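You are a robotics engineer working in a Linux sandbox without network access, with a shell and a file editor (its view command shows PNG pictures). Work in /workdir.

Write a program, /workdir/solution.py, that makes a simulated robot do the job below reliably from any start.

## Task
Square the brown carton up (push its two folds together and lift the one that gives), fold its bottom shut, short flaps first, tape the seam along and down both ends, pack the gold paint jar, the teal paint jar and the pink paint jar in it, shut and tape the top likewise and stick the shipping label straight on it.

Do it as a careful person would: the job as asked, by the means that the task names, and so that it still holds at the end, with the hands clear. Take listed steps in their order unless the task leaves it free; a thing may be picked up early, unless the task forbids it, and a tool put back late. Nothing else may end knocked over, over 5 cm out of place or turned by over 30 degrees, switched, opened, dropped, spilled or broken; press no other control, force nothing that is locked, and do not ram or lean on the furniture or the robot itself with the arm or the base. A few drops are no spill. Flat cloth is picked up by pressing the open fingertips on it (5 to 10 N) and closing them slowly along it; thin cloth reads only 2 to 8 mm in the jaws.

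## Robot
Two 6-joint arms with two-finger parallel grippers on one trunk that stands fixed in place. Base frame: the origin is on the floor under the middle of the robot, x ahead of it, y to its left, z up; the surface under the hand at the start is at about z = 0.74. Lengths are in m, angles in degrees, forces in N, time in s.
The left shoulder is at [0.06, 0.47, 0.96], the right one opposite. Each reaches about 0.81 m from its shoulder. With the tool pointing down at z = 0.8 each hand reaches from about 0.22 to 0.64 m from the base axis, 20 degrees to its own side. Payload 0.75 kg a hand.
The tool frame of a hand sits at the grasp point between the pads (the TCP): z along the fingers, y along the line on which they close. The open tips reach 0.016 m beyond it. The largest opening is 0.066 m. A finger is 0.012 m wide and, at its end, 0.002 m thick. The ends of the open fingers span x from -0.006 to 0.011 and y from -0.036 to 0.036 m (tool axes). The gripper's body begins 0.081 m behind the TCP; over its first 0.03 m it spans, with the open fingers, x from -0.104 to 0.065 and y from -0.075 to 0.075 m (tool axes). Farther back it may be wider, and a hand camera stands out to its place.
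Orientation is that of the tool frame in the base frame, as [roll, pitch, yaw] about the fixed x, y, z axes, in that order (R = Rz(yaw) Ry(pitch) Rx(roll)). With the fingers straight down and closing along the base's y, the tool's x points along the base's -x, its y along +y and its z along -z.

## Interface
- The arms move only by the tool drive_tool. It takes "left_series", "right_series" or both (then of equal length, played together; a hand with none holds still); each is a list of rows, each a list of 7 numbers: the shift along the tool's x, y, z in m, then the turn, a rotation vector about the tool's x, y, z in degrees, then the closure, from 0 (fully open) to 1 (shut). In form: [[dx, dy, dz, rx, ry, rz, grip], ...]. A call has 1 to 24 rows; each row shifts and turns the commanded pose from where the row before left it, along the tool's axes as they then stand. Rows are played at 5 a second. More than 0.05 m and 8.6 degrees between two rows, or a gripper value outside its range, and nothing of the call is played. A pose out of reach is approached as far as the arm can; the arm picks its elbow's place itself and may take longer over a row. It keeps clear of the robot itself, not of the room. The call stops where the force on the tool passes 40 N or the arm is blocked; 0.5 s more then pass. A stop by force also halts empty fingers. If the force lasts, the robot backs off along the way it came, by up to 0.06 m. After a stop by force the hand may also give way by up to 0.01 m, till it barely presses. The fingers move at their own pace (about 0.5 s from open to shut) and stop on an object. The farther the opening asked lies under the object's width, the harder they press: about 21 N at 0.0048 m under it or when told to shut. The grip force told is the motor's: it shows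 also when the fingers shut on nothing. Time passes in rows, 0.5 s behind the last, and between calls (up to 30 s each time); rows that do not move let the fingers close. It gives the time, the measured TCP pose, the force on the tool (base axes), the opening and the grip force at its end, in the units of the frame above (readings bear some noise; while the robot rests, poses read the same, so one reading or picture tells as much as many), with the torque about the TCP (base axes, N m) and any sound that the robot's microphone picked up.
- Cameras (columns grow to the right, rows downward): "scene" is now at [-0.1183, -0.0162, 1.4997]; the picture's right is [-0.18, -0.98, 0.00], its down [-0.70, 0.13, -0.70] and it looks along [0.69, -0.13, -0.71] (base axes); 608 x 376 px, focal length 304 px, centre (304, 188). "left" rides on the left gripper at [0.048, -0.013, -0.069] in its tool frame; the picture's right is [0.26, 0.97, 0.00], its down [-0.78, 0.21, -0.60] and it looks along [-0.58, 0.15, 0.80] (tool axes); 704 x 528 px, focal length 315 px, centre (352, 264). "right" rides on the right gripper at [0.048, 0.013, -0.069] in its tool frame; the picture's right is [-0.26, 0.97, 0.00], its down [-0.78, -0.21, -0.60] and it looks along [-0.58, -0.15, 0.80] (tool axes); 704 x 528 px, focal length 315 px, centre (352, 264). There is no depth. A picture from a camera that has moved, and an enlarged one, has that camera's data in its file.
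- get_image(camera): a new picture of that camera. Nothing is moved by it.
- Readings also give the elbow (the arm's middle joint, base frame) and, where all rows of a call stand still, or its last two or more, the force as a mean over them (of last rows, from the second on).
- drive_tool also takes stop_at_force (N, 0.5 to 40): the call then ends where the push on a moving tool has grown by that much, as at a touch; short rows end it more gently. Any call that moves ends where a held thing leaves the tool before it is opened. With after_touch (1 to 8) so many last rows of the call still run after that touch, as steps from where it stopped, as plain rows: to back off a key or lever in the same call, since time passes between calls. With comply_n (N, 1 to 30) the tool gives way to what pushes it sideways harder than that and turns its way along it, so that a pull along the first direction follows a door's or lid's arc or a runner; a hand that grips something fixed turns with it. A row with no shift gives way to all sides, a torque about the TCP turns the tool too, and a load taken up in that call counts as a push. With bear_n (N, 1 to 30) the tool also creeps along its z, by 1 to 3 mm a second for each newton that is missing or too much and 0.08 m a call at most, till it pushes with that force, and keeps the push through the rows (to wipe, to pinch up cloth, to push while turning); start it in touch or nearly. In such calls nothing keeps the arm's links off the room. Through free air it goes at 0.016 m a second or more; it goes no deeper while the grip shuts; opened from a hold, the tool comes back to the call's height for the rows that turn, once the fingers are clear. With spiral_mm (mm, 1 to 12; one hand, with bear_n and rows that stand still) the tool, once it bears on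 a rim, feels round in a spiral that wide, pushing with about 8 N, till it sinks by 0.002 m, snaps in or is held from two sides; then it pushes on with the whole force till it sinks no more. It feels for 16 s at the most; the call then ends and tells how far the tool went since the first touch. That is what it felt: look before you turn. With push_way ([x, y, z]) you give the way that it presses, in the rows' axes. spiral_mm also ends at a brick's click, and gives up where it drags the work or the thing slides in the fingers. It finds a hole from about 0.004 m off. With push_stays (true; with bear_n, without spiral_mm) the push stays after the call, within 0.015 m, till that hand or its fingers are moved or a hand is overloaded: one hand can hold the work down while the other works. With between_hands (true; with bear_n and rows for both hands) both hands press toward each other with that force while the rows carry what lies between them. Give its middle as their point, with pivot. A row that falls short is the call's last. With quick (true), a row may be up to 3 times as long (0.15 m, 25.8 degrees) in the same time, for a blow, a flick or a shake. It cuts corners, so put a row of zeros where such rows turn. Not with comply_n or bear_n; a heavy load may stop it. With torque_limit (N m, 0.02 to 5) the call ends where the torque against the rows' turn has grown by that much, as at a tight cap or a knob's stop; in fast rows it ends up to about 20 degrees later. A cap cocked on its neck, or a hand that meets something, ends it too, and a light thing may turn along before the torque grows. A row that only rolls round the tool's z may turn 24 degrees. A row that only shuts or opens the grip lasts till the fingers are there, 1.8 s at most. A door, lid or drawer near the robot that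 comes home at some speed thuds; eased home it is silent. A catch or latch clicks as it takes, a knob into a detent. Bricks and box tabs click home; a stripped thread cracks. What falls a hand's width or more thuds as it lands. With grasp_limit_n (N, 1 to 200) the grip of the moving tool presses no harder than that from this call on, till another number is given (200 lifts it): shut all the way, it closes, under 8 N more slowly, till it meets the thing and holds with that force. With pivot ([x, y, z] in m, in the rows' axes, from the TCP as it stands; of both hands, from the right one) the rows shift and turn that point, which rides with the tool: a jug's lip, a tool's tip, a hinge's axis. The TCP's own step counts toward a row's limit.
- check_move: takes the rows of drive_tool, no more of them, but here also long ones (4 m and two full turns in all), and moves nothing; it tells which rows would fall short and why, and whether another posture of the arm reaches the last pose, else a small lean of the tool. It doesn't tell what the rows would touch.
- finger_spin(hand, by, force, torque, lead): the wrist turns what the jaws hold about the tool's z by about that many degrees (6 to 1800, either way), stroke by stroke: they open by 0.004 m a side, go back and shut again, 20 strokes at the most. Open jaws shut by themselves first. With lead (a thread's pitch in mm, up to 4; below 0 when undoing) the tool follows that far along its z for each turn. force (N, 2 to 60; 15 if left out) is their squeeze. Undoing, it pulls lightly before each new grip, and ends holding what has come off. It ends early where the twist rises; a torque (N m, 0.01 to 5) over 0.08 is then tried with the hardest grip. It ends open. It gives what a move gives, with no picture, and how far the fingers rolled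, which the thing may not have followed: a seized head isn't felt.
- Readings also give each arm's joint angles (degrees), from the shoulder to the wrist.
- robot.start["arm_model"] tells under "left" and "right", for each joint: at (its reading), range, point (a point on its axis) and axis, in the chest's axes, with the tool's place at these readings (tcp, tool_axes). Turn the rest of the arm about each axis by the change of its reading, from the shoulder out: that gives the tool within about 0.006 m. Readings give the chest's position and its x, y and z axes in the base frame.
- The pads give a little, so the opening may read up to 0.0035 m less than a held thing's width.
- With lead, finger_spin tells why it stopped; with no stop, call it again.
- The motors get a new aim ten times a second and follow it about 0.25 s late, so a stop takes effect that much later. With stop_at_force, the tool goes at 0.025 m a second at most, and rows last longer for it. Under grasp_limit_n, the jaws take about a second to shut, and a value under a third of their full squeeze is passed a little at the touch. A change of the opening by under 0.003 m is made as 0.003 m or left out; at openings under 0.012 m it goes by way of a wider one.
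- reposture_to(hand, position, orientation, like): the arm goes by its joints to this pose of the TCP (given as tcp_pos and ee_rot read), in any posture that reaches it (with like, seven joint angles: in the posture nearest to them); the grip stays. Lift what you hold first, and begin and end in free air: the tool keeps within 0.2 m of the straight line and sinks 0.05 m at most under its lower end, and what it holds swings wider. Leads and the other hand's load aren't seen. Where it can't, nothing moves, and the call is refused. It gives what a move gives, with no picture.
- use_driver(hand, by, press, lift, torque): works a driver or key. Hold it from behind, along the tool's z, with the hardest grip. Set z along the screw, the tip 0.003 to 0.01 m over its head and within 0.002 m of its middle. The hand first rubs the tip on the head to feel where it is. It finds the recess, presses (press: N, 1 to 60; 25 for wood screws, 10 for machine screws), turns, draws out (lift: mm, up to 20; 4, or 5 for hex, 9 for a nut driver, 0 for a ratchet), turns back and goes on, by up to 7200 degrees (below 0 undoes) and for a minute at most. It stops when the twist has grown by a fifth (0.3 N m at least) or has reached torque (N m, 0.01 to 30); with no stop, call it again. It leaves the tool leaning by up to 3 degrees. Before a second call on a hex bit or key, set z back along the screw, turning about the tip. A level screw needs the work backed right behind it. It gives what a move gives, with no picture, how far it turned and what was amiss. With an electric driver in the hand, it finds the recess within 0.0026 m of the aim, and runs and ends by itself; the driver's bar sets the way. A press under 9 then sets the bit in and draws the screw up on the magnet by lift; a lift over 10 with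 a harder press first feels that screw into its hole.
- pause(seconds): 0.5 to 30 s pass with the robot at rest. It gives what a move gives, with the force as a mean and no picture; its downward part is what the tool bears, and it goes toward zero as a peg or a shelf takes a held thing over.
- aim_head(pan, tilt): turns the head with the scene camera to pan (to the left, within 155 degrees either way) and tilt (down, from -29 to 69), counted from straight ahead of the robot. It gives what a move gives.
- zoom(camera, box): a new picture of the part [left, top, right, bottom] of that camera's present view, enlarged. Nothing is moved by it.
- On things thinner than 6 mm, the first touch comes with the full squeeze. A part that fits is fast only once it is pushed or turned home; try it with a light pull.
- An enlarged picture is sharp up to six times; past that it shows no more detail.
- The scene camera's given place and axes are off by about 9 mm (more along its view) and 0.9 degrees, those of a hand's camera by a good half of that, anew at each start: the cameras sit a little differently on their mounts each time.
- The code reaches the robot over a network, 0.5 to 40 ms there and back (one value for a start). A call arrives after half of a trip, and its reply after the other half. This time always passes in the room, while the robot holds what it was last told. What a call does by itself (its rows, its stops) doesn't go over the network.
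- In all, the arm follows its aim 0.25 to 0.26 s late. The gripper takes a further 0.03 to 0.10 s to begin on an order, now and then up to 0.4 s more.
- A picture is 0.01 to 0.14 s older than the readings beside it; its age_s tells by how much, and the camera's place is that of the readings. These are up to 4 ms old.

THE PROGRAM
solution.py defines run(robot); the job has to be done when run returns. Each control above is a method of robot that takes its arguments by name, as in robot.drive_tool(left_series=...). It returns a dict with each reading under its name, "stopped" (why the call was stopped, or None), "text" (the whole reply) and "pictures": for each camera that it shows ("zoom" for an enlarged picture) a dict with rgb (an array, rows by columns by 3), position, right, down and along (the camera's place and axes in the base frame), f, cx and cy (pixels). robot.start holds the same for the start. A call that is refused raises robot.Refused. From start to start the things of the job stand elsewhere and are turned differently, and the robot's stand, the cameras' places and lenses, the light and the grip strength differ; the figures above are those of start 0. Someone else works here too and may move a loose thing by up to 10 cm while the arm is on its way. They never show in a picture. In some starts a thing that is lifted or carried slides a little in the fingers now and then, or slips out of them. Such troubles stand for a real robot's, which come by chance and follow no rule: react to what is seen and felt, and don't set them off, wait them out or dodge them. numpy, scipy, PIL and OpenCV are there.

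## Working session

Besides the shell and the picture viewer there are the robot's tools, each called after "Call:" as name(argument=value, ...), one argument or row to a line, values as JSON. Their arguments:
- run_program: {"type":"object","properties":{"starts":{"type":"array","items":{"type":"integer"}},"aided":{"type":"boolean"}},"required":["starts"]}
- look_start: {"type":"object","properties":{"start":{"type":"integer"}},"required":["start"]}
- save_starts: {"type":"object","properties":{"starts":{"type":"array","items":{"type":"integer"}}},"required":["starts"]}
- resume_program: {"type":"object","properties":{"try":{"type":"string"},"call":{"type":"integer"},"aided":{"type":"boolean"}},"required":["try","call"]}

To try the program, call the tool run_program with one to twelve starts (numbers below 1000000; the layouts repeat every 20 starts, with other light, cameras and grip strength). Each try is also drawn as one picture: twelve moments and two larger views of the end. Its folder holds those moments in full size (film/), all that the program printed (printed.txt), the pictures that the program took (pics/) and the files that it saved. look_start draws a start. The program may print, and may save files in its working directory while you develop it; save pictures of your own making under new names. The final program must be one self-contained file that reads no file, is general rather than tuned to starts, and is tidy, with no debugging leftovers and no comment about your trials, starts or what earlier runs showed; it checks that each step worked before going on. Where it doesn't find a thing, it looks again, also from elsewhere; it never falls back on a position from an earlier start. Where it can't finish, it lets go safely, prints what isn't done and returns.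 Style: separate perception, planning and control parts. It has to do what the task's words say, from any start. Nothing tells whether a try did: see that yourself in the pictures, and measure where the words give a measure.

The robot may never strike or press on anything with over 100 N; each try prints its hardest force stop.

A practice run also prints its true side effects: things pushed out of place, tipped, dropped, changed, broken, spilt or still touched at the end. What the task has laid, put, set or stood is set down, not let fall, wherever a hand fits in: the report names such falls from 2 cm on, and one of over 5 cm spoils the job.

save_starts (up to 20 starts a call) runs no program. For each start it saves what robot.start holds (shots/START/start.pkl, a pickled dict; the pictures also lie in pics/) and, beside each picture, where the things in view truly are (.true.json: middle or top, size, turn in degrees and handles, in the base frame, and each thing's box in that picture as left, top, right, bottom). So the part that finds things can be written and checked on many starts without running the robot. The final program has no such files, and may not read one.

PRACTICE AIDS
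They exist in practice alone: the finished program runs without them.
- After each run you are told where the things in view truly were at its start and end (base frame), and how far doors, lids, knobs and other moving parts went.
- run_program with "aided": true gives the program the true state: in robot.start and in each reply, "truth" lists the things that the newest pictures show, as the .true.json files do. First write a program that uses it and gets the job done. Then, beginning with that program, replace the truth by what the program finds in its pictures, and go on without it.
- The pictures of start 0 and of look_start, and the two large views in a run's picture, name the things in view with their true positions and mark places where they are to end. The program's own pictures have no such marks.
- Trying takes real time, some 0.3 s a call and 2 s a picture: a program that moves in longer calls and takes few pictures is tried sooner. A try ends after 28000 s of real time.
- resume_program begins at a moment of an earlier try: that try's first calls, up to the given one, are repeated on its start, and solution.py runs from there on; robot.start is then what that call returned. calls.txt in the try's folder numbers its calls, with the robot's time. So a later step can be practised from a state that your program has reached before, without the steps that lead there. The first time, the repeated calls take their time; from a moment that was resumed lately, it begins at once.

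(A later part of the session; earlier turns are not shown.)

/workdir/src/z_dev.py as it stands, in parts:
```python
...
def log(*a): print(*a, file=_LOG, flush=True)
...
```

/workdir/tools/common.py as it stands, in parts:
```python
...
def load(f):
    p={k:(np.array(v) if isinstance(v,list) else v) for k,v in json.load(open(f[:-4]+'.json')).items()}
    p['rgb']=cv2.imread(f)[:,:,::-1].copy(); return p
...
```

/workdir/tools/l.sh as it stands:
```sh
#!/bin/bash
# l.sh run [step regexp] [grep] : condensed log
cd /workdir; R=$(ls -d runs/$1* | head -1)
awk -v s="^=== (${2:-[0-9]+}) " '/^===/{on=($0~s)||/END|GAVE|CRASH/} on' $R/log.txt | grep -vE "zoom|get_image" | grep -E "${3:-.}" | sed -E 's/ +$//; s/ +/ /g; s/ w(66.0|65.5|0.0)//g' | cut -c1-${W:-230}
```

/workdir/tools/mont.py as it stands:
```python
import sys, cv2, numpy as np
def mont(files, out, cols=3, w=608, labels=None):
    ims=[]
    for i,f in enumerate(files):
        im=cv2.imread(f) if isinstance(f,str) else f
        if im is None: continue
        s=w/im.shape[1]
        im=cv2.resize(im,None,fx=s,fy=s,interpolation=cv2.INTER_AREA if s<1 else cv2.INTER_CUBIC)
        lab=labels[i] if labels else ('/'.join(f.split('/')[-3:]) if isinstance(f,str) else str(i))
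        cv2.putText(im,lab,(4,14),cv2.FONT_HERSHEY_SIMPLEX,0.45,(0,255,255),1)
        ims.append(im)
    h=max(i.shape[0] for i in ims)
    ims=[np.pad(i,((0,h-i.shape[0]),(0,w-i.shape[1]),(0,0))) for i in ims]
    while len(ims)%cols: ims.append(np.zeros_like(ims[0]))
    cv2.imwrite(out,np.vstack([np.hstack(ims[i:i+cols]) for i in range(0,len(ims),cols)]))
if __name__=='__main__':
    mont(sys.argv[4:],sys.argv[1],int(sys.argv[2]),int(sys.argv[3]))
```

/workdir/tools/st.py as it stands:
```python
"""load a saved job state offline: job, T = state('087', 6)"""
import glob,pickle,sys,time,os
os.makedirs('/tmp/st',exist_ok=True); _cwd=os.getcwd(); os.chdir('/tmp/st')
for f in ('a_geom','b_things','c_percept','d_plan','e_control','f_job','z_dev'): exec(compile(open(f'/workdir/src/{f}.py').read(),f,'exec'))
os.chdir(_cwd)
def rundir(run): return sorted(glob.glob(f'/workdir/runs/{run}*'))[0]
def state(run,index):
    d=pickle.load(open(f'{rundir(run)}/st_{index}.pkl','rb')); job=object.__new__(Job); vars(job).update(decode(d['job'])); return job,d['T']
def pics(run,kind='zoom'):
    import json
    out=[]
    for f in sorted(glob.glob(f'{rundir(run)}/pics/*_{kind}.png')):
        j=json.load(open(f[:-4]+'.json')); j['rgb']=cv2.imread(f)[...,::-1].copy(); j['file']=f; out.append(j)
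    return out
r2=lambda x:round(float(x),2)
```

```bash
cd /workdir && tools/l.sh 098_start5 "[4-9]" | head -150
```

```text
=== 4 slide the flat carton within reach (after call 55, t=101.9, real 155)
>> saw carton [431 -236] h-3.8 roll-90 sk88.0 ERR [1 2 0] h-0.3 sk0.0
>> plan_opening C[418 -200]h-8 0.0 strain 0.00 (3s)
>> plan_sliding {'left': np.float64(24.5), 'right': np.float64(22.0)} -0.02 strain 0.00 (0s)
#60 clamp_folds:1488 |l p[517 245 1126] e[-3 3 1] F[-11 4 -7] |r p[403 -514 1097] e[-1 -2 -1] F[1 -1 6]
#61 clamp_folds:1488 |l p[425 -20 824] e[-2 5 0] F[1 -2 3] |r p[398 -443 825] e[-1 1 0] F[2 0 4] || C[430 -238 746] hrt[-3 -90 0] sk88
#64 clamp_folds:1490 |l p[425 -22 772] e[-2 4 -4] F[-8 11 4] |r p[398 -443 777] e[-1 0 0] F[1 -1 4]
#65 clamp_folds:1491 |l p[429 -29 780] e[3 -3 3] F[-10 12 2]
#66 clamp_folds:1491 |l p[427 -26 777] e[0 -1 0] F[8 -8 -4]
#67 clamp_folds:1492 |l p[425 -25 764] e[-2 0 -3] F[-6 7 3] |r p[397 -443 766] e[-2 1 -1] F[-2 0 5]
#68 clamp_folds:1493 |l p[424 -25 760] e[-3 1 -3] F[-9 11 3] |r p[396 -443 762] e[-3 1 -1] F[-6 0 4]
#69 clamp_folds:1493 |l p[425 -25 759] e[-2 0 0] F[-10 12 6] |r p[396 -443 758] e[-4 1 -1] F[-5 0 5]
#70 clamp_folds:1493 |l p[426 -27 759] e[-1 -2 4] F[-8 11 8] |r p[397 -442 754] e[-2 1 -1] F[-3 0 5]
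#71 clamp_folds:1493 |r p[399 -443 753] e[-1 1 2] F[-10 -1 13]
#72 clamp_folds:1493 |r p[399 -443 753] e[-1 1 6] F[-18 -2 26]
#73 clamp_folds:1495 |l p[426 -28 761] e[0 -3 2] F[10 -11 -6] |r p[398 -443 758] e[-1 0 -2] F[3 0 -7]
#74 clamp_folds:1496 |l p[425 -29 760] e[-2 0 1] F[-10 13 2] |r p[398 -440 758] e[-2 0 -1] F[7 -1 -7]
#75 clamp_folds:1496 |l p[426 -32 760] e[0 1 1] F[-11 13 3] |r p[398 -437 758] e[-2 -2 -1] F[6 -2 -6]
#76 clamp_folds:1496 |l p[427 -37 759] e[1 0 0] F[-11 13 2] |r p[398 -432 758] e[-2 0 -1] F[3 -2 -6] || C[430 -236 746] hrt[-4 -90 0] sk88
#77 clamp_folds:1496 |l p[428 -39 759] e[2 3 0] F[-12 16 4] |r p[400 -431 759] e[-1 -3 -1] F[7 -4 -6] || C[431 -234 746] hrt[-3 -90 0] sk88
#78 clamp_folds:1496 |l p[430 -39 759] e[4 6 0] F[-14 20 6] |r p[401 -431 758] e[1 -7 -1] F[7 -8 0] || C[433 -235 746] hrt[-3 -90 0] sk88
#79 slide_flat:1509 |l p[433 -2 759] e[6 8 -1] F[12 -8 -3] |r p[374 -390 759] e[0 -6 -2] F[8 -8 0] || C[421 -197 746] hrt[-8 -90 0] sk88
#80 slide_flat:1510 |l p[430 12 801] e[0 2 1] F[3 -3 -5] |r p[371 -406 799] e[0 -2 -1] F[0 2 -7] || C[420 -196 746] hrt[-8 -90 0] sk88
#81 slide_flat:1511 |l p[439 570 1205] e[2 0 -3] F[10 4 7] |r p[374 -603 1189] e[-3 -1 -2] F[1 0 -5] ||
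#82 slide_flat:1511 |l p[337 652 1227] e[1 0 -2] F[5 4 6] |r p[346 -651 1236] e[-1 0 -1] F[1 -1 -5]
=== 5 open the carton (after call 84, t=144.1, real 222)
>> saw carton [421 -194] h-8.0 roll-90 sk88.0 ERR [1 2 0] h-0.2 sk0.0
#87 clamp_folds:1488 |l p[445 26 1045] e[-1 3 3] F[-12 10 -5] |r p[392 -404 1043] e[-1 0 0] F[1 -1 4] || C[420 -196 746] hrt[-8 -90 0] sk88
#88 clamp_folds:1488 |l p[450 16 823] e[-2 0 0] F[1 -1 2] |r p[394 -404 823] e[0 0 0] F[2 -1 4]
#91 clamp_folds:1490 |l p[450 17 774] e[-2 1 -1] F[-9 7 5] |r p[394 -404 776] e[0 0 1] F[0 -1 4]
#92 clamp_folds:1492 |l p[452 15 764] e[-1 -1 -1] F[-9 8 4] |r p[393 -403 765] e[-1 1 0] F[-6 0 4]
#93 clamp_folds:1493 |l p[452 14 762] e[0 -2 2] F[-5 4 4] |r p[395 -404 761] e[1 0 0] F[-7 0 6]
#94 clamp_folds:1493 |l p[453 14 759] e[0 -2 2] F[-9 10 6] |r p[395 -404 757] e[1 0 0] F[-7 0 6]
#95 clamp_folds:1493 |l p[454 13 759] e[1 -3 6] F[-11 11 10] |r p[395 -404 752] e[1 0 -1] F[-8 0 6]
#96 clamp_folds:1493 |r p[395 -404 750] e[2 0 1] F[-13 0 12]
#97 clamp_folds:1493 |r p[395 -404 750] e[2 0 5] F[-18 -5 24]
#98 clamp_folds:1495 |l p[453 15 762] e[0 -1 2] F[11 -8 -7] |r p[392 -404 754] e[-2 0 -3] F[2 0 -8]
#99 clamp_folds:1496 |l p[453 13 760] e[1 1 1] F[-9 7 4] |r p[393 -400 755] e[-1 0 -2] F[4 -2 -6]
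#100 clamp_folds:1496 |l p[452 9 759] e[1 1 0] F[-10 9 3] |r p[393 -397 755] e[-2 -1 -2] F[2 -2 -5] || C[420 -195 746] hrt[-8 -90 0] sk88
#101 clamp_folds:1496 |l p[453 6 759] e[2 2 0] F[-10 9 5] |r p[394 -392 755] e[-2 0 -2] F[1 -2 -5] || C[420 -191 746] hrt[-8 -90 0] sk88
#102 clamp_folds:1496 |l p[454 4 759] e[3 4 0] F[-8 12 6] |r p[396 -392 754] e[0 -3 -2] F[1 -5 -4] || C[422 -191 746] hrt[-7 -90 0] sk88
#103 open_carton:1542 |l p[453 5 759] e[2 2 1] F[12 -10 -2] || C[422 -190 746] hrt[-7 -90 0] sk88
#104 prise:1521 |r p[397 -390 756] e[1 -4 -1] F[-8 -4 5] || C[422 -189 746] hrt[-7 -90 0] sk88
#105 prise:1521 |r p[398 -390 757] e[2 -3 0] F[-8 -5 6] || C[422 -189 747] hrt[-7 -90 0] sk88
#106 prise:1527 |r p[398 -386 770] e[1 -4 -3] F[6 -5 -8] || C[423 -186 752] hrt[-8 -90 2] sk88
#107 prise:1527 |r p[398 -384 770] e[0 -8 -3] F[-2 -11 -4] || C[424 -184 753] hrt[-8 -89 2] sk88
#108 prise:1527 |r p[400 -381 770] e[2 -10 -2] F[-6 -13 -1] || C[426 -182 752] hrt[-8 -90 2] sk88
#109 prise:1527 |r p[402 -379 770] e[3 -13 -2] F[-5 -15 0] || C[428 -180 753] hrt[-8 -90 0] sk84
#110 prise:1527 |r p[404 -378 770] e[5 -14 -2] F[-3 -16 2] || C[430 -178 753] hrt[-8 -90 0] sk83
#111 prise:1527 |r p[405 -376 771] e[6 -15 -2] F[-11 -16 4] || C[431 -177 753] hrt[-8 -90 0] sk83
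#112 prise:1527 |r p[405 -375 771] e[5 -17 -2] F[-7 -20 4] || C[432 -176 753] hrt[-8 -90 0] sk83
#113 prise:1533 |r p[405 -361 815] e[4 -9 -1] F[-2 -8 -6] || C[431 -169 775] hrt[-8 -90 0] sk66
#114 open_carton:1553 |r p[416 -269 903] e[3 -2 0] F[-8 -6 3] || C[431 -129 818] hrt[-8 -90 -1] sk13
#115 open_carton:1554 |l p[454 5 808] e[3 5 -5] F[8 -3 -7] || C[428 -133 843] hrt[-6 -90 -14] sk-1
#116 open_carton:1555 |l p[459 10 765] e[8 3 4] F[-10 12 6] |r p[416 -261 905] e[3 1 4] F[10 3 0] || C[430 -127 818] hrt[-7 -90 0] sk10
#117 open_carton:1555 |l p[454 8 759] e[3 2 0] F[-11 12 6] |r p[416 -266 905] e[3 1 3] F[10 2 0] || C[430 -129 817] hrt[-7 -90 0] sk12
#118 open_carton:1557 |r p[399 -369 871] e[0 0 -1] F[9 1 -5] || C[425 -165 798] hrt[-8 -90 0] sk44
#119 open_carton:1558 |l p[456 28 778] e[1 0 -1] F[10 -9 -8]
#120 open_carton:1559 |l p[463 550 1230] e[0 -4 0] F[8 4 8] |r p[402 -577 1208] e[-3 4 -1] F[1 0 -5] ||
#121 open_carton:1559 |l p[366 634 1254] e[-1 -1 -1] F[6 4 6] |r p[369 -626 1259] e[-3 4 -1] F[1 -1 -3]
>> saw carton [425 -163] h-8.0 roll-90 sk42.2 ERR [0 2 2] h-0.3 sk-1.9
=== 6 stand the carton up (after call 125, t=208.0, real 353)
>> saw carton [424 -162] h-8.0 roll-90 sk41.9 ERR [-1 3 2] h-0.3 sk-2.2
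>> plan_standing C[353 70]h25 45.75 strain 0.00 (1s)
#128 stand_up:1567 |l p[464 590 1212] e[-1 2 1] F[-9 1 -6]
#129 stand_up:1567 |l p[294 -76 846] e[-2 -1 -2] F[0 -2 3] || C[425 -165 798] hrt[-8 -90 0] sk44
#130 stand_up:1568 |l p[313 -65 834] e[-1 0 0] F[3 -19 -4]
#133 stand_up:1571 |l p[342 -52 820] e[1 0 4] F[0 -5 5] w17.3 || C[441 -166 800] hrt[-9 -90 0] sk41 lbf=3
#134 stand_up:1572 |l p[323 100 1006] e[1 -1 -2] F[11 -14 2] w2.5 || C[369 3 883] hrt[14 -25 0] sk23
#135 stand_up:1572 |l p[327 177 986] e[0 -2 4] F[9 -7 8] w2.5 || C[348 70 868] hrt[28 1 3] sk31 lbf=-3
#136 stand_up:1574 |l p[328 178 1038] e[1 -1 1] F[-1 -1 -6] || C[350 65 864] hrt[29 0 0] sk32
#137 stand_up:1575 |l p[261 540 1214] e[1 1 -1] F[5 4 6] ||
>> saw carton [349 67] h30.6 roll0 sk32.9 ERR [-1 2 -1] h1.4 sk1.4
=== 7 square the carton (after call 140, t=241.5, real 410)
>> saw carton [349 67] h29.9 roll0 sk32.9 ERR [-1 2 -1] h0.7 sk1.4
>> plan_taping C[370 -80]h54 strain 0.01 (1s)
>> plan_overbending C[370 -50]h-5 strain 0.00 (0s)
#143 set_square:1592 |l p[421 390 1118] e[-2 1 -3] F[-1 1 4] |r p[525 -390 1145] e[0 2 2] F[-12 -4 -9] || C[350 65 864] hrt[29 0 0] sk32
#144 set_square:1592 |l p[296 182 1022] e[1 1 1] F[0 0 4] |r p[390 -46 1023] e[0 -1 4] F[7 8 4] || C[349 65 864] hrt[29 0 0] sk32
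#145 set_square:1593 |l p[294 179 1005] e[-1 1 -1] F[0 0 4] |r p[395 -43 1006] e[0 0 1] F[2 3 5]
#148 set_square:1596 |l p[292 169 961] e[-2 -1 0] F[-1 0 3] w2.8 |r p[409 -37 959] e[0 -1 -4] F[1 2 4] w2.5 || C[350 63 864] hrt[28 0 0] sk32 lbf=-6 rbf=-6
#149 set_square:1597 |l p[329 49 965] e[-4 -3 -1] F[7 -16 2] w2.5 |r p[408 -163 965] e[-3 5 -1] F[-10 -2 -4] w2.8 || C[366 -64 870] hrt[13 1 0] sk-40 lbf=-11 rbf=-10
#150 set_square:1597 |l p[272 -12 961] e[-1 -1 -1] F[-5 13 -3] w2.5 |r p[469 -143 963] e[-1 1 0] F[14 10 2] w2.5 || C[370 -87 866] hrt[52 1 1] sk-3 lbf=-7 rbf=-7
#151 set_square:1598 |l p[265 -6 1021] e[-1 -1 0] F[1 -1 -6] |r p[467 -163 1021] e[0 1 2] F[-2 -1 -7] || C[366 -86 864] hrt[52 0 0] sk1
#152 set_square:1599 |l p[336 663 1200] e[-1 -1 0] F[7 3 7] |r p[382 -638 1217] e[-2 1 -2] F[7 -5 9] ||
#153 set_square:1599 |l p[266 702 1209] e[0 -1 0] F[6 6 6] |r p[335 -668 1233] e[-3 1 0] F[6 -5 6]
>> saw carton [364 -84] h52.6 roll0 sk2.6 ERR [-2 2 -1] h0.6 sk1.6
=== 8 fold the bottom's short flaps (after call 157, t=277.0, real 476)
>> saw carton [366 -84] h52.6 roll0 sk2.6 ERR [0 2 -1] h0.6 sk1.6
#160 fold_shorts:1640 |l p[326 735 1258] e[-1 -1 -1] F[0 -2 -2] w45.1 |r p[329 -620 1222] e[0 0 -1] F[-1 1 -5] w44.4
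#161 fold_shorts:1640 |l p[395 67 1086] e[0 -1 2] F[-8 8 -6] w45.1 |r p[498 -238 1082] e[0 -2 -2] F[-16 -5 -7] w44.4 || C[366 -86 864] hrt[52 0 0] sk1
#162 fold_shorts:1640 |l p[266 -28 1039] e[0 1 0] F[1 0 4] w45.1 |r p[465 -139 1041] e[-1 0 2] F[11 5 6] w44.4
#163 fold_shorts:1641 |l p[265 -29 1017] e[-1 0 -1] F[1 0 5] w45.1 |r p[466 -138 1021] e[0 1 3] F[16 9 5] w44.4
#164 fold_shorts:1642 |r p[465 -139 1018] e[0 0 -1] F[16 10 4] w44.4
#167 fold_shorts:1644 |l p[313 -71 922] e[-1 -2 5] F[-1 1 -2] w44.4 |r p[418 -100 919] e[0 0 1] F[-4 -1 -4] w44.2 || C[369 -87 864] hrt[54 0 0] sk2 lbf=109 rbf=110
#168 fold_shorts:1644 |l p[304 -60 1001] e[0 0 4] F[1 0 -6] w45.1 |r p[429 -109 995] e[1 -1 -2] F[-2 -1 -7] w44.4 || C[369 -88 864] hrt[54 0 0] sk3 lbf=57 rbf=58
#169 fold_shorts:1646 |l p[274 -36 979] e[-1 -1 1] F[10 -18 4] |r p[457 -134 974] e[-1 -1 -4] F[1 1 5]
#170 fold_shorts:1647 |l p[268 -33 899] e[-2 -2 1] F[3 -8 -1] w6.4 |r p[463 -137 896] e[0 -1 -2] F[-8 -6 -1] w7.6 || C[368 -87 864] hrt[53 0 0] sk2 lbf=172 rbf=172
#171 fold_shorts:1650 |l p[280 -40 1013] e[2 -1 0] F[-8 18 -7] |r p[452 -129 1013] e[-1 -1 0] F[-2 -2 -6] || C[368 -86 864] hrt[52 0 0] sk3 lbf=111 rbf=111
#172 fold_shorts:1651 |l p[335 620 1199] e[0 -2 0] F[6 4 7] |r p[338 -675 1210] e[1 2 1] F[6 -5 8] ||
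#173 fold_shorts:1651 |l p[294 647 1205] e[1 -1 1] F[5 5 6] |r p[295 -694 1218] e[-2 2 0] F[6 -5 8]
=== 9 shut and tape the bottom (after call 175, t=328.0, real 566)
>> saw carton [366 -84] h52.6 roll0 sk4.5 ERR [-2 2 -1] h0.6 sk1.8
#178 fold_longs:1662 |l p[548 380 1161] e[0 1 0] F[-8 1 -6] |r p[456 -358 1165] e[1 -2 0] F[-1 1 2] || C[368 -85 864] hrt[51 0 0] sk0 rbf=111
#179 fold_longs:1662 |l p[404 40 1013] e[3 3 0] F[2 0 3] |r p[267 -165 1010] e[-1 1 0] F[2 1 6] || C[368 -86 864] hrt[52 0 0] sk3 lbf=111 rbf=111
#180 fold_longs:1663 |l p[396 32 970] e[-1 1 -1] F[0 -1 4] |r p[275 -156 970] e[0 0 -1] F[2 0 5]
#183 fold_longs:1667 |l p[344 -39 931] e[-1 -2 8] F[1 -1 14] |r p[320 -96 925] e[0 1 4] F[0 -2 11] || C[402 -49 864] hrt[49 0 0] sk3 bbf=31 lbf=107 rbf=107
#184 fold_longs:1667 |l p[344 -39 930] e[-1 -2 9] F[2 -3 15] |r p[322 -95 924] e[2 2 10] F[0 -3 15] || C[403 -47 864] hrt[49 0 0] sk3 bbf=31 ftf=-4 lbf=107 rbf=107
#185 fold_longs:1670 |l p[334 -47 922] e[7 4 9] F[4 0 12] w48.8 || C[387 -27 866] hrt[66 -1 0] sk3 bbf=35 fbf=-9 lbf=103 rbf=103
#186 fold_longs:1672 |r p[288 -140 1083] e[-1 -1 0] F[1 2 -7] || C[381 -34 864] hrt[68 0 0] sk3 bbf=33 fbf=-4 ftf=3 lbf=102 rbf=101
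#187 fold_longs:1673 |r p[396 -693 1314] e[3 0 -1] F[2 0 -6]
>> saw gun [607 -588] 2
#191 take_gun:1678 |r p[427 -552 986] e[0 0 0] F[1 0 5] || C[381 -34 864] hrt[68 0 0] sk3 bbf=33 fbf=-4 ftf=3 lbf=102
#192 take_gun:1678 |r p[411 -563 869] e[3 0 1] F[1 -2 3]
#193 take_gun:1679 |r p[410 -562 818] e[1 1 0] F[3 1 2]
#194 take_gun:1681 |r p[411 -563 763] e[2 1 0] F[-5 2 5] w22.1
#195 take_gun:1682 |r p[407 -563 871] e[-2 1 -5] F[0 2 -12] w21.9
#196 take_gun:1683 |r p[410 -563 1076] e[1 0 -3] F[13 -3 1] w21.9 || C[380 -35 864] hrt[67 0 0] sk2 bbf=34 fbf=-4 ftf=3 lbf=102
#197 take_gun:1683 |r p[409 -563 1075] e[0 0 -4] F[13 -3 2] w21.9
#198 lay_tape:1708 |r p[561 -225 1130] e[-1 -2 -6] F[-16 -5 -11] w21.9 roller[281 -41 43] lean4 side10
#199 lay_tape:1709 |r p[563 -224 1136] e[1 0 -1] F[-1 0 -9] w21.9 roller[181 -83 48] lean-10 side4
#200 lay_tape:1710 |r p[584 -242 1052] e[0 -2 -5] F[-3 0 -3] w21.9 roller[166 -84 -12] lean-24 side7
#201 lay_tape:1711 |r p[566 -225 1053] e[1 0 -4] F[21 4 -1] w21.9 roller[143 -74 -11] lean-24 side8
#202 lay_tape:1711 |r p[558 -220 1052] e[1 0 -5] F[19 4 0] w21.9 roller[133 -73 -11] lean-25 side7
#203 lay_tape:1711 |r p[555 -217 1052] e[3 0 -5] F[20 4 0] w21.9 roller[129 -70 -12] lean-24 side8
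#204 lay_tape:1711 |r p[550 -214 1052] e[3 -1 -5] F[20 4 0] w21.9 roller[125 -67 -12] lean-24 side8
#205 lay_tape:1711 |r p[547 -214 1054] e[5 -5 -3] F[21 2 0] w21.9 roller[124 -69 -12] lean-23 side8
#206 lay_tape:1711 |r p[545 -212 1054] e[7 -7 -3] F[21 2 0] w21.9 roller[124 -68 -14] lean-22 side8
#207 lay_tape:1711 |r p[541 -210 1054] e[8 -9 -3] F[21 1 -1] w22.1 || C[379 -35 864] hrt[67 0 0] sk2 bbf=34 fbf=-4 ftf=3 lbf=102 roller[124 -67 -17] lean-20 side8
>> SAYS Trying to shut and tape the bottom: the tape did not stick to the far wall.
#208 let_go:1800 |l p[329 -52 924] e[2 0 11] F[1 -3 4] w62.6 |r p[535 -202 1062] e[1 0 5] F[8 2 -1] || C[376 -34 864] hrt[66 0 0] sk3 bbf=30 fbf=-12 lbf=102
#208 !! heard: thud
#209 let_go:1801 |l p[316 -32 947] e[-1 2 -1] F[6 -11 -2] w65.8 |r p[527 -231 1089] e[0 0 5] F[-1 0 -7] || C[362 -28 866] hrt[64 0 -1] sk3 bbf=22 lbf=102
#210 let_go:1802 |l p[465 631 1235] e[-1 -2 -1] F[8 2 8] |r p[453 -562 1256] e[-4 0 -1] F[8 -5 7] ||
#211 let_go:1802 |l p[328 748 1274] e[-1 -2 -1] F[6 4 6] |r p[392 -615 1291] e[-2 1 -2] F[4 -4 6]
>> saw carton [360 -24] h65.4 roll0 sk4.5 ERR [-2 4 -3] h1.0 sk1.9
#216 fold_longs:1662 |l p[497 290 1115] e[1 2 -2] F[1 1 5] |r p[427 -247 1122] e[4 1 3] F[0 1 3] || C[361 -27 864] hrt[65 0 0] sk3 bbf=23 lbf=102 rbf=101
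#217 fold_longs:1662 |l p[366 104 1015] e[-3 2 2] F[2 0 4] |r p[280 -127 1012] e[-3 -2 2] F[1 0 5]
#218 fold_longs:1663 |l p[366 95 971] e[1 0 -1] F[1 -1 4] |r p[287 -115 970] e[-1 -1 -1] F[0 0 4]
#221 fold_longs:1667 |l p[328 15 930] e[-2 -2 7] F[0 -1 12] |r p[318 -46 925] e[-1 1 4] F[2 0 8] || C[381 20 864] hrt[63 0 0] sk3 bbf=31 lbf=102 rbf=101
#222 fold_longs:1667 |l p[328 15 930] e[-2 -3 8] F[1 -3 14] |r p[319 -44 924] e[1 3 10] F[3 -1 13] || C[383 23 864] hrt[63 0 0] sk3 bbf=31 fbf=-4 lbf=102 rbf=101
#223 fold_longs:1670 |l p[322 3 923] e[7 4 10] F[1 6 14] w47.8 || C[370 32 867] hrt[75 -2 0] sk3 bbf=36 fbf=-10 lbf=102 rbf=101
#224 fold_longs:1672 |r p[296 -95 1084] e[-1 0 1] F[0 1 -6] || C[365 26 867] hrt[78 0 2] sk3 bbf=37 fbf=-7 lbf=102 rbf=101
#225 fold_longs:1673 |r p[396 -664 1305] e[0 3 1] F[0 0 -6] || C[365 26 867] hrt[78 0 2] sk3 bbf=37 fbf=-8 lbf=102 rbf=101
>> SAYS Trying to shut and tape the bottom: the tape gun is not to be seen.
#235 let_go:1800 |l p[319 0 922] e[5 0 10] F[1 -2 4] w61.9 |r p[395 -668 1302] e[-1 0 -1] F[-3 3 -9] || C[363 21 864] hrt[74 0 0] sk3 bbf=31 fbf=-13 lbf=102 rbf=101
#236 let_go:1801 |l p[300 15 946] e[-1 1 -1] F[5 -10 -3] w65.3 |r p[361 -659 1320] e[1 1 0] F[2 1 -6] || C[343 25 866] hrt[73 0 -1] sk3 bbf=21 lbf=102 rbf=101
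#237 let_go:1802 |l p[419 690 1248] e[0 -2 -4] F[6 1 5] |r p[386 -647 1295] e[-2 0 -2] F[0 -1 6] ||
#238 let_go:1802 |l p[315 771 1281] e[0 0 -4] F[1 0 -5] |r p[393 -645 1290] e[-1 0 -2] F[0 -1 5]
=== GAVE UP
```

```bash
cd /workdir && tools/l.sh 098_start1/ "[0-9]" | tail -40 ; echo; ls runs/098_start1 runs/098_start1/film;  tools/l.sh 098_start13 "[0-9]" | tail -60
```

```text
runs/098_start1:
calls.txt
film
film.png
log.txt
pics
printed.txt
seen.pkl
solution.py
st_0.pkl
st_1.pkl
st_2.pkl
st_3.pkl
st_4.pkl
truth.pkl

runs/098_start1/film:
00_0s.png
01_9s.png
02_16s.png
03_20s.png
04_32s.png
05_46s.png
06_64s.png
07_78s.png
08_92s.png
09_106s.png
10_132s.png
11_132s.png
=== 0 look over the table (after call 0, t=0.0, real 0)
#1 survey:1411 |l p[270 685 1201] e[-1 3 -2] F[6 5 7] w66.1 |r p[265 -681 1200] e[-4 -2 -2] F[5 -4 8] w66.1
>> saw label [618 128] 0 ERR [-2 -2 0] 0.0
>> saw gun [656 -533] 9
=== 1 move the gold jar aside (after call 19, t=6.1, real 34)
>> saw gold [349 175] ERR [-4 -2] tilt 0
>> plan_parking [0.352, 0.52, 0.74] strain 0.00 (1s)
#22 take_jar:1428 |l p[350 176 1043] e[1 2 -1] F[-6 6 -2] w66.1 || C[478 -200 747] hrt[0 -90 0] sk88
#23 take_jar:1428 |l p[348 174 902] e[-1 -1 1] F[0 -1 4] w66.1
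#24 take_jar:1429 |l p[349 173 840] e[0 -2 -1] F[2 -1 4] w66.1
#26 take_jar:1433 |l p[348 174 800] e[-1 -1 -1] F[-3 5 7] w44.8
#27 clear_jar:1450 |l p[351 206 885] e[-1 -314 64] r[0 0 -50] F[-1 0 0]
#27 !! stopped in row 5 (left hand): the held thing left the tool; the commanded pose is now the measured one
#28 clear_jar:1450 |l p[358 517 824] e[6 -3 3] F[2 0 5] ||
>> SAYS Trying to move the gold jar aside: the jar is not in the hand.
#29 let_go:1800 |l p[357 517 823] e[5 -3 2] F[0 0 3] w66.1 |r p[270 -679 1200] e[1 0 -3] F[2 0 -2] w66.1
#30 let_go:1801 |l p[357 516 863] e[5 -4 2] F[0 -1 -7] w66.1 |r p[258 -669 1241] e[-1 0 2] F[-4 4 -10] w66.1
#31 let_go:1802 |l p[289 700 1210] e[0 1 -5] F[2 1 -4] w66.1 |r p[250 -659 1196] e[0 1 2] F[4 -4 6] w66.1
>> saw gold [336 162] ERR [-4 -3] tilt 0
>> plan_parking [0.352, 0.52, 0.74] strain 0.00 (1s)
#36 take_jar:1428 |l p[337 162 903] e[1 -1 2] F[1 -1 4] w66.1 || C[478 -200 747] hrt[0 -90 0] sk88
#37 take_jar:1429 |l p[335 161 841] e[0 -1 0] F[3 -1 4] w66.1 || C[478 -200 746] hrt[0 -90 0] sk88
#39 take_jar:1433 |l p[336 162 804] e[1 -1 3] F[0 1 15] w44.8
#40 clear_jar:1450 |l p[353 522 821] e[1 2 0] F[1 0 4] w44.8 ||
#41 clear_jar:1453 |l p[353 521 850] e[1 1 -1] F[0 0 -8] w65.8
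#42 clear_jar:1454 |l p[288 697 1214] e[0 -1 -1] F[1 1 -6] w65.8
=== 2 move the teal jar aside (after call 43, t=71.0, real 107)
>> saw teal [435 198] ERR [-4 -2] tilt 0
>> plan_parking [0.452, 0.54, 0.74] strain 0.00 (1s)
#46 take_jar:1428 |l p[434 197 904] e[-1 -1 3] F[2 0 4] w65.8 || C[478 -200 747] hrt[0 -90 0] sk88
#47 take_jar:1429 |l p[434 196 841] e[-1 -1 0] F[2 -1 4] w65.8
>> SAYS Trying to move the teal jar aside: the jar was moved.
#49 let_go:1800 |l p[434 197 841] e[-1 -1 0] F[2 -2 4] w65.8 |r p[250 -660 1192] e[0 0 -2] F[0 0 -3] w66.1
#50 let_go:1801 |l p[434 196 880] e[-1 -2 -1] F[-1 1 -7] w65.8 |r p[244 -655 1234] e[0 -1 1] F[-4 4 -10] w66.1
#51 let_go:1802 |l p[267 677 1200] e[-1 -1 -1] F[6 5 7] w65.8 |r p[229 -640 1190] e[-1 0 0] F[5 -4 7] w66.1 ||
>> saw teal [435 198] ERR [-4 -2] tilt 0
>> plan_parking [0.452, 0.54, 0.74] strain 0.00 (1s)
#56 take_jar:1428 |l p[436 196 902] e[1 -2 1] F[1 -1 4] w65.8 || C[478 -200 747] hrt[0 -90 0] sk88
#57 take_jar:1429 |l p[436 196 841] e[1 -1 0] F[2 -1 5] w65.8
>> SAYS Trying to move the teal jar aside: the jar was moved.
#59 let_go:1800 |l p[436 196 841] e[0 -1 0] F[2 -1 4] w65.8 |r p[230 -640 1189] e[0 0 -1] F[-2 0 -4] w66.1
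#60 let_go:1801 |l p[435 196 881] e[0 -2 0] F[0 1 -8] w65.8 |r p[229 -638 1230] e[0 0 0] F[-5 4 -10] w66.1
#61 let_go:1802 |l p[266 677 1201] e[-1 -1 0] F[6 6 8] w65.8 |r p[209 -619 1190] e[-1 1 0] F[5 -6 8] w66.1 ||
=== GAVE UPawk: fatal: cannot open file `runs/098_start1/calls.txt/log.txt' for reading: Not a directory
```

```bash
cd /workdir && cat > tools/l.sh <<'EOF'
#!/bin/bash
# l.sh run [step regexp] [grep] : condensed log; run = NNN or NNN_startS
cd /workdir; R=runs/$1; [ -d $R ] || R=$(ls -d runs/$1* | head -1)
awk -v s="^=== (${2:-[0-9]+}) " '/^===/{on=($0~s)||/END|GAVE|CRASH/} on' $R/log.txt | grep -vE "zoom|get_image" | grep -E "${3:-.}" | sed -E 's/ +$//; s/ +/ /g; s/ w(66.[01]|65.[58]|0.0)//g' | cut -c1-${W:-230}
EOF
sed -i 's#R="'"'"'/workdir/$(ls -d runs/$2\* | head -1)/st_$3.pkl'"'"'" && grep "^=== $3 " $(ls -d runs/$2\* | head -1)/log.txt#D=runs/$2 \&\& { [ -d $D ] || D=$(ls -d runs/$2* | head -1); } \&\& R="'"'"'/workdir/$D/st_$3.pkl'"'"'" \&\& grep "^=== $3 " $D/log.txt#' tools/b.sh; cat tools/b.sh
sed -i "s#def rundir(run): return sorted(glob.glob(f'/workdir/runs/{run}\*'))\[0\]#def rundir(run): return f'/workdir/runs/{run}' if os.path.isdir(f'/workdir/runs/{run}') else sorted(glob.glob(f'/workdir/runs/{run}*'))[0]#" tools/st.py; grep rundir tools/st.py | head -1
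tools/l.sh 098_start1 "[4]" | tail -32; ls runs/098_start5/pics | tail -40 | tr '\n' ' '
```

```text
#!/bin/bash
# b.sh STOP [RESUME run-dir index] : development build ; b.sh final : the clean program
cd /workdir
for f in a_geom b_things c_percept d_plan e_control f_job; do cat src/$f.py; [ $f != f_job ] && echo && echo; done > solution.py
if [ "$1" != final ]; then
  R=None; [ -n "$2" ] && D=runs/$2 && { [ -d $D ] || D=$(ls -d runs/$2* | head -1); } && R="'/workdir/$D/st_$3.pkl'" && grep "^=== $3 " $D/log.txt
  echo "STOP, RESUME, BLIND_END = ${1:-99}, $R, ${BLIND:-True}; ATTEMPTS = ${ATT:-3}" >> solution.py; cat src/z_dev.py >> solution.py; [ -f dev/patch.py ] && cat dev/patch.py >> solution.py
fi
python3 -m py_compile solution.py
def rundir(run): return f'/workdir/runs/{run}' if os.path.isdir(f'/workdir/runs/{run}') else sorted(glob.glob(f'/workdir/runs/{run}*'))[0]
 File "solution.py", line 1506, in slide_flat
 self.clamp_folds(flat.floor @ Pose((along, 0, 0)), tilts)
 ~~~~~~~~~~~~~~~~^^^^^^^^^^^^^^^^^^^^^^^^^^^^^^^^^^^^^^^^^
 File "solution.py", line 1493, in clamp_folds
 arms.feel(0.035, left=-UP, right=-UP)
 ~~~~~~~~~^^^^^^^^^^^^^^^^^^^^^^^^^^^^
 File "solution.py", line 1329, in feel
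 self.move(**{hand: self.want(hand).shifted(0.004 * ways[hand]) for hand in (ways if together else free)})
 ~~~~~~~~~^^^^^^^^^^^^^^^^^^^^^^^^^^^^^^^^^^^^^^^^^^^^^^^^^^^^^^^^^^^^^^^^^^^^^^^^^^^^^^^^^^^^^^^^^^^^^^^^
 File "solution.py", line 1282, in move
 self.play(rows, **arguments)
 ~~~~~~~~~^^^^^^^^^^^^^^^^^^^
 File "solution.py", line 1254, in play
 raise Trouble("a hand met something")
<run_path>.Trouble: a hand met something
During handling of the above exception, another exception occurred:
Traceback (most recent call last):
 File "solution.py", line 1959, in run
 if not job.attempt(*steps[index]): log('=== GAVE UP'); break
 ~~~~~~~~~~~^^^^^^^^^^^^^^^
 File "solution.py", line 1811, in attempt
 self.let_go()
 ~~~~~~~~~~~^^
 File "solution.py", line 1800, in let_go
 self.arms.move(left=[OPEN, OPEN], right=[OPEN, OPEN])
 ~~~~~~~~~~~~~~^^^^^^^^^^^^^^^^^^^^^^^^^^^^^^^^^^^^^^^
 File "solution.py", line 1282, in move
 self.play(rows, **arguments)
 ~~~~~~~~~^^^^^^^^^^^^^^^^^^^
 File "solution.py", line 1254, in play
 raise Trouble("a hand met something")
<run_path>.Trouble: a hand met something
108_zoom.json 108_zoom.png 149_zoom.json 149_zoom.png 151_zoom.json 151_zoom.png 157_zoom.json 157_zoom.png 166_zoom.json 166_zoom.png 168_zoom.json 168_zoom.png 174_zoom.json 174_zoom.png 185_zoom.json 185_zoom.png 187_zoom.json 187_zoom.png 195_zoom.json 195_zoom.png 208_zoom.json 208_zoom.png 214_zoom.json 214_zoom.png 223_zoom.json 223_zoom.png 250_zoom.json 250_zoom.png 255_zoom.json 255_zoom.png 264_zoom.json 264_zoom.png 266_scene.json 266_scene.png 268_scene.json 268_scene.png 270_scene.json 270_scene.png 278_scene.json 278_scene.png 
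```

```bash
cd /workdir && tools/l.sh 098_start1 "[4]" | grep -v File | head -20; cat runs/098_start1/calls.txt | tail -5; grep -n "" runs/098_start13/log.txt | grep -E "get_image" ; ls runs/098_start13/pics | grep left
```

```text
=== 4 slide the flat carton within reach (after call 56, t=106.5, real 163)
>> saw carton [400 -300] h-9.8 roll-90 sk88.0 ERR [2 -3 0] h-0.2 sk0.0
>> plan_opening C[410 -210]h-10 -0.002 strain 0.00 (3s)
>> plan_sliding {'left': np.float64(35.75), 'right': np.float64(20.75)} -0.06 strain 0.02 (0s)
#61 clamp_folds:1488 |l p[538 231 1149] e[0 -1 -1] F[-14 4 -7] |r p[334 -550 1103] e[1 -1 0] F[1 -2 3]
#62 clamp_folds:1488 |l p[374 -80 822] e[-4 1 -1] F[1 -1 4] |r p[306 -497 826] e[-1 -1 1] F[1 -1 5]
#65 clamp_folds:1490 |l p[377 -81 774] e[-1 -1 -1] F[-6 7 4] |r p[307 -497 777] e[0 -1 0] F[1 -2 6]
#66 clamp_folds:1492 |l p[377 -82 764] e[-1 -1 -1] F[-9 12 4] |r p[307 -495 766] e[0 1 -1] F[-3 -1 6]
#67 clamp_folds:1493 |l p[377 -82 760] e[-1 -1 -1] F[-8 12 6] |r p[306 -495 761] e[-1 1 -2] F[-6 0 5]
#68 clamp_folds:1493 |l p[377 -82 759] e[-1 -2 2] F[-7 11 7] |r p[306 -494 759] e[-1 1 0] F[-6 0 5]
#69 clamp_folds:1493 |l p[378 -83 759] e[-1 -3 6] F[-7 10 7] |r p[307 -495 756] e[0 1 1] F[-9 -3 19]
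#70 clamp_folds:1493 |r p[307 -494 757] e[0 2 6] F[-2 1 2]
#70 !! stopped in row 2 (right hand): the force on the tool passed its limit at 44 N (the readings are from after the stop); the commanded pose is now the measured one
>> SAYS Trying to slide the flat carton within reach: a hand met something.
#71 let_go:1800 |l p[374 -96 779] e[-4 -15 26] F[-2 -5 3] w65.1 |r p[311 -482 764] e[3 12 6] F[-1 0 3] w26.2
#71 !! stopped in row 2 (right hand): the force on the tool passed its limit at 51 N (the readings are from after the stop); the commanded pose is now the measured one
=== CRASH Traceback (most recent call last):
 step(*arguments)
 ~~~~^^^^^^^^^^^^
 self.clamp_folds(flat.floor @ Pose((along, 0, 0)), tilts)
69 128.0 s drive_tool
70 129.3 s drive_tool
71 130.2 s drive_tool
72 132.1 s aim_head
73 132.2 s get_image
3:#5 survey:1412 get_image scene
4:#7 survey:1412 get_image scene
5:#9 survey:1412 get_image scene
6:#11 survey:1412 get_image scene
7:#13 survey:1412 get_image scene
8:#15 survey:1413 get_image scene
20:#25 take_jar:1431 get_image left
34:#38 take_jar:1431 get_image left
45:#48 take_jar:1431 get_image left
55:#58 take_jar:1431 get_image left
000_left.json
000_left.png
028_left.json
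028_left.png
045_left.json
045_left.png
058_left.json
058_left.png
070_left.json
070_left.png
```

View /workdir/runs/098_start1/film/10_132s.png

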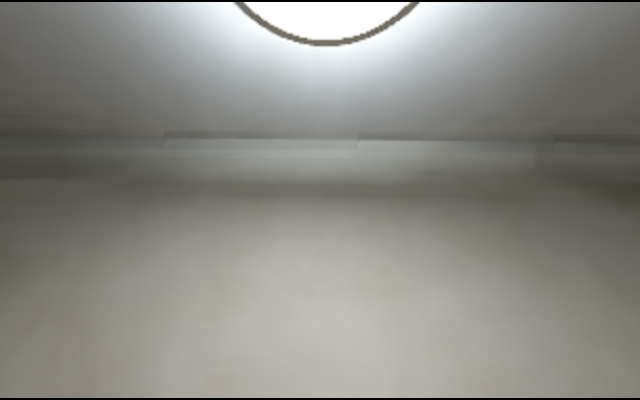

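```bash
cd /workdir && tools/l.sh 093 "9" "fold_longs|saw" | head -12; echo; tools/l.sh 095 "17" "fold_longs|saw" | head -12; python3 - <<'EOF'
import pickle
for r in ('098_start5',):
    H=pickle.load(open(f'/workdir/runs/{r}/truth.pkl','rb'))
    for n in (180,183,184,185):
        print(n)
        for k,t in H[n].items():
            if k.startswith('brown') and ('bottom' in k): print('  ',k,{a:b for a,b in t.items() if a in('now','pivot','centre','range')})
EOF
```

```text
>> saw carton [380 -94] h53.5 roll0 sk4.5
#179 fold_longs:1644 |l p[554 401 1167] e[0 1 0] F[-10 2 -6] |r p[460 -377 1170] e[1 1 0] F[0 -1 3] || C[380 -94 864] hrt[54 0 0] sk3 rbf=105
#180 fold_longs:1644 |l p[412 28 1013] e[-1 0 0] F[1 -1 4] |r p[282 -177 1011] e[-1 -1 1] F[2 1 5] || C[381 -94 864] hrt[54 0 0] sk3 lbf=104 rbf=105
#181 fold_longs:1645 |l p[408 22 970] e[-1 0 -1] F[1 -1 4] |r p[290 -167 971] e[0 -1 0] F[2 0 5]
#184 fold_longs:1649 |l p[364 -44 929] e[6 3 7] F[3 0 7] |r p[336 -105 929] e[2 2 8] F[3 -1 12] || C[390 -86 864] hrt[52 0 0] sk2 bbf=90 btf=3 fbf=89 lbf=95 rbf=96
#185 fold_longs:1649 |l p[365 -44 929] e[6 3 8] F[3 2 10] |r p[337 -105 928] e[2 2 13] F[0 -4 16] || C[390 -86 864] hrt[52 0 0] sk2 bbf=90 btf=3 fbf=90 lbf=95 rbf=96
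#186 fold_longs:1652 |l p[351 -58 931] e[11 3 18] F[2 6 19] w49.3 || C[390 -86 864] hrt[52 0 0] sk2 bbf=87 btf=3 fbf=90 lbf=95 rbf=96
#187 fold_longs:1654 |r p[302 -151 1083] e[-1 -1 0] F[-1 1 -7] || C[384 -93 865] hrt[52 0 0] sk3 bbf=88 fbf=90 ftf=3 lbf=95 rbf=96
#188 fold_longs:1655 |r p[393 -682 1314] e[-2 1 2] F[1 0 -6] || C[384 -93 865] hrt[52 0 1] sk3 bbf=88 fbf=90 ftf=3 lbf=95 rbf=96
>> saw gun [633 -448] 4
>> saw carton [384 -92] h52.0 roll0 sk4.5

>> saw carton [385 -101] h54.6 roll0 sk0.0 ERR [-5 1 1] h0.8 sk2.6
#370 fold_longs:1662 |l p[553 401 1168] e[-2 1 2] F[-10 1 -5] |r p[457 -388 1170] e[1 -3 2] F[2 -1 5]
#371 fold_longs:1662 |l p[411 24 940] e[0 -1 -1] F[0 -1 5] |r p[295 -189 940] e[1 1 1] F[2 0 4] || C[389 -102 790] hrt[54 0 0] sk-3 bbf=90 fbf=90 lbf=91 ltf=93 rbf=90 rtf=94
#372 fold_longs:1663 |l p[407 18 899] e[0 0 -1] F[0 0 5] |r p[302 -179 900] e[0 1 1] F[2 0 3]
#375 fold_longs:1667 |l p[367 -49 858] e[9 2 6] F[5 0 8] |r p[348 -117 856] e[3 3 7] F[-1 -3 10] || C[390 -103 790] hrt[55 0 0] sk-3 bbf=90 btf=90 fbf=90 ftf=88 lbf=91 ltf=93 rbf=90 rtf=94
#376 fold_longs:1667 |l p[366 -49 855] e[8 2 5] F[4 0 10] |r p[348 -116 855] e[4 3 12] F[-5 -8 19] || C[390 -103 790] hrt[55 0 0] sk-3 bbf=90 btf=90 fbf=90 ftf=90 lbf=91 ltf=93 rbf=90 rtf=94
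#377 fold_longs:1670 |l p[356 -68 857] e[11 2 15] F[3 8 17] w50.0 || C[390 -103 790] hrt[55 0 0] sk-3 bbf=90 btf=90 fbf=90 ftf=87 lbf=91 ltf=93 rbf=90 rtf=94
#378 fold_longs:1672 |r p[314 -162 1013] e[0 0 1] F[0 1 -6] || C[388 -105 790] hrt[55 0 0] sk-3 bbf=90 btf=90 fbf=90 ftf=87 lbf=91 ltf=93 rbf=90 rtf=94
#379 fold_longs:1673 |r p[404 -677 1329] e[0 4 -1] F[1 1 -7]
>> saw gun [625 -378] 22 ERR at grip [-1 1 0] -0.8
>> saw carton [384 -106] h55.0 roll0 sk0.0 ERR [-5 -1 2] h0.2 sk2.5
180
   brown carton front bottom flap {'centre': [0.318, -0.145, 0.95], 'pivot': [0.318, -0.145, 0.912], 'now': 0.3}
   brown carton back bottom flap {'centre': [0.418, -0.028, 0.95], 'pivot': [0.418, -0.028, 0.912], 'now': -0.1}
   brown carton left bottom flap {'centre': [0.307, -0.041, 0.895], 'pivot': [0.28, -0.017, 0.908], 'now': 110.6}
   brown carton right bottom flap {'centre': [0.429, -0.132, 0.895], 'pivot': [0.456, -0.155, 0.908], 'now': 110.7}
183
   brown carton front bottom flap {'centre': [0.348, -0.105, 0.95], 'pivot': [0.348, -0.105, 0.912], 'now': -0.1}
   brown carton left bottom flap {'centre': [0.344, -0.001, 0.897], 'pivot': [0.318, 0.025, 0.908], 'now': 107.4}
   brown carton back bottom flap {'centre': [0.442, -0.009, 0.945], 'pivot': [0.455, 0.006, 0.912], 'now': 30.9}
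   brown carton right bottom flap {'centre': [0.459, -0.098, 0.897], 'pivot': [0.485, -0.123, 0.908], 'now': 107.4}
184
   brown carton front bottom flap {'centre': [0.349, -0.104, 0.95], 'pivot': [0.35, -0.103, 0.912], 'now': -2.4}
   brown carton left bottom flap {'centre': [0.346, 0.001, 0.897], 'pivot': [0.319, 0.027, 0.908], 'now': 107.4}
   brown carton back bottom flap {'centre': [0.444, -0.007, 0.945], 'pivot': [0.457, 0.008, 0.912], 'now': 30.9}
   brown carton right bottom flap {'centre': [0.461, -0.096, 0.897], 'pivot': [0.487, -0.121, 0.908], 'now': 107.4}
185
   brown carton front bottom flap {'centre': [0.349, -0.104, 0.95], 'pivot': [0.352, -0.097, 0.912], 'now': -9.1}
   brown carton left bottom flap {'centre': [0.317, 0.001, 0.901], 'pivot': [0.284, 0.017, 0.91], 'now': 103.0}
   brown carton back bottom flap {'centre': [0.411, 0.02, 0.946], 'pivot': [0.42, 0.041, 0.915], 'now': 35.4}
   brown carton right bottom flap {'centre': [0.455, -0.057, 0.901], 'pivot': [0.488, -0.074, 0.91], 'now': 102.9}
```

```bash
cd /workdir && ls runs/098_start5/film && python3 tools/mont.py v/a.png 3 520 runs/098_start5/pics/208_zoom.png runs/098_start5/pics/214_zoom.png runs/098_start5/pics/223_zoom.png runs/098_start5/pics/250_zoom.png runs/098_start5/pics/255_zoom.png runs/098_start5/pics/264_zoom.png; python3 tools/mont.py v/b.png 2 700 runs/098_start13/pics/028_left.png runs/098_start13/pics/058_left.png
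```

```text
00_0s.png
01_13s.png
02_31s.png
03_67s.png
04_94s.png
05_126s.png
06_169s.png
07_209s.png
08_266s.png
09_337s.png
10_440s.png
11_457s.png
```

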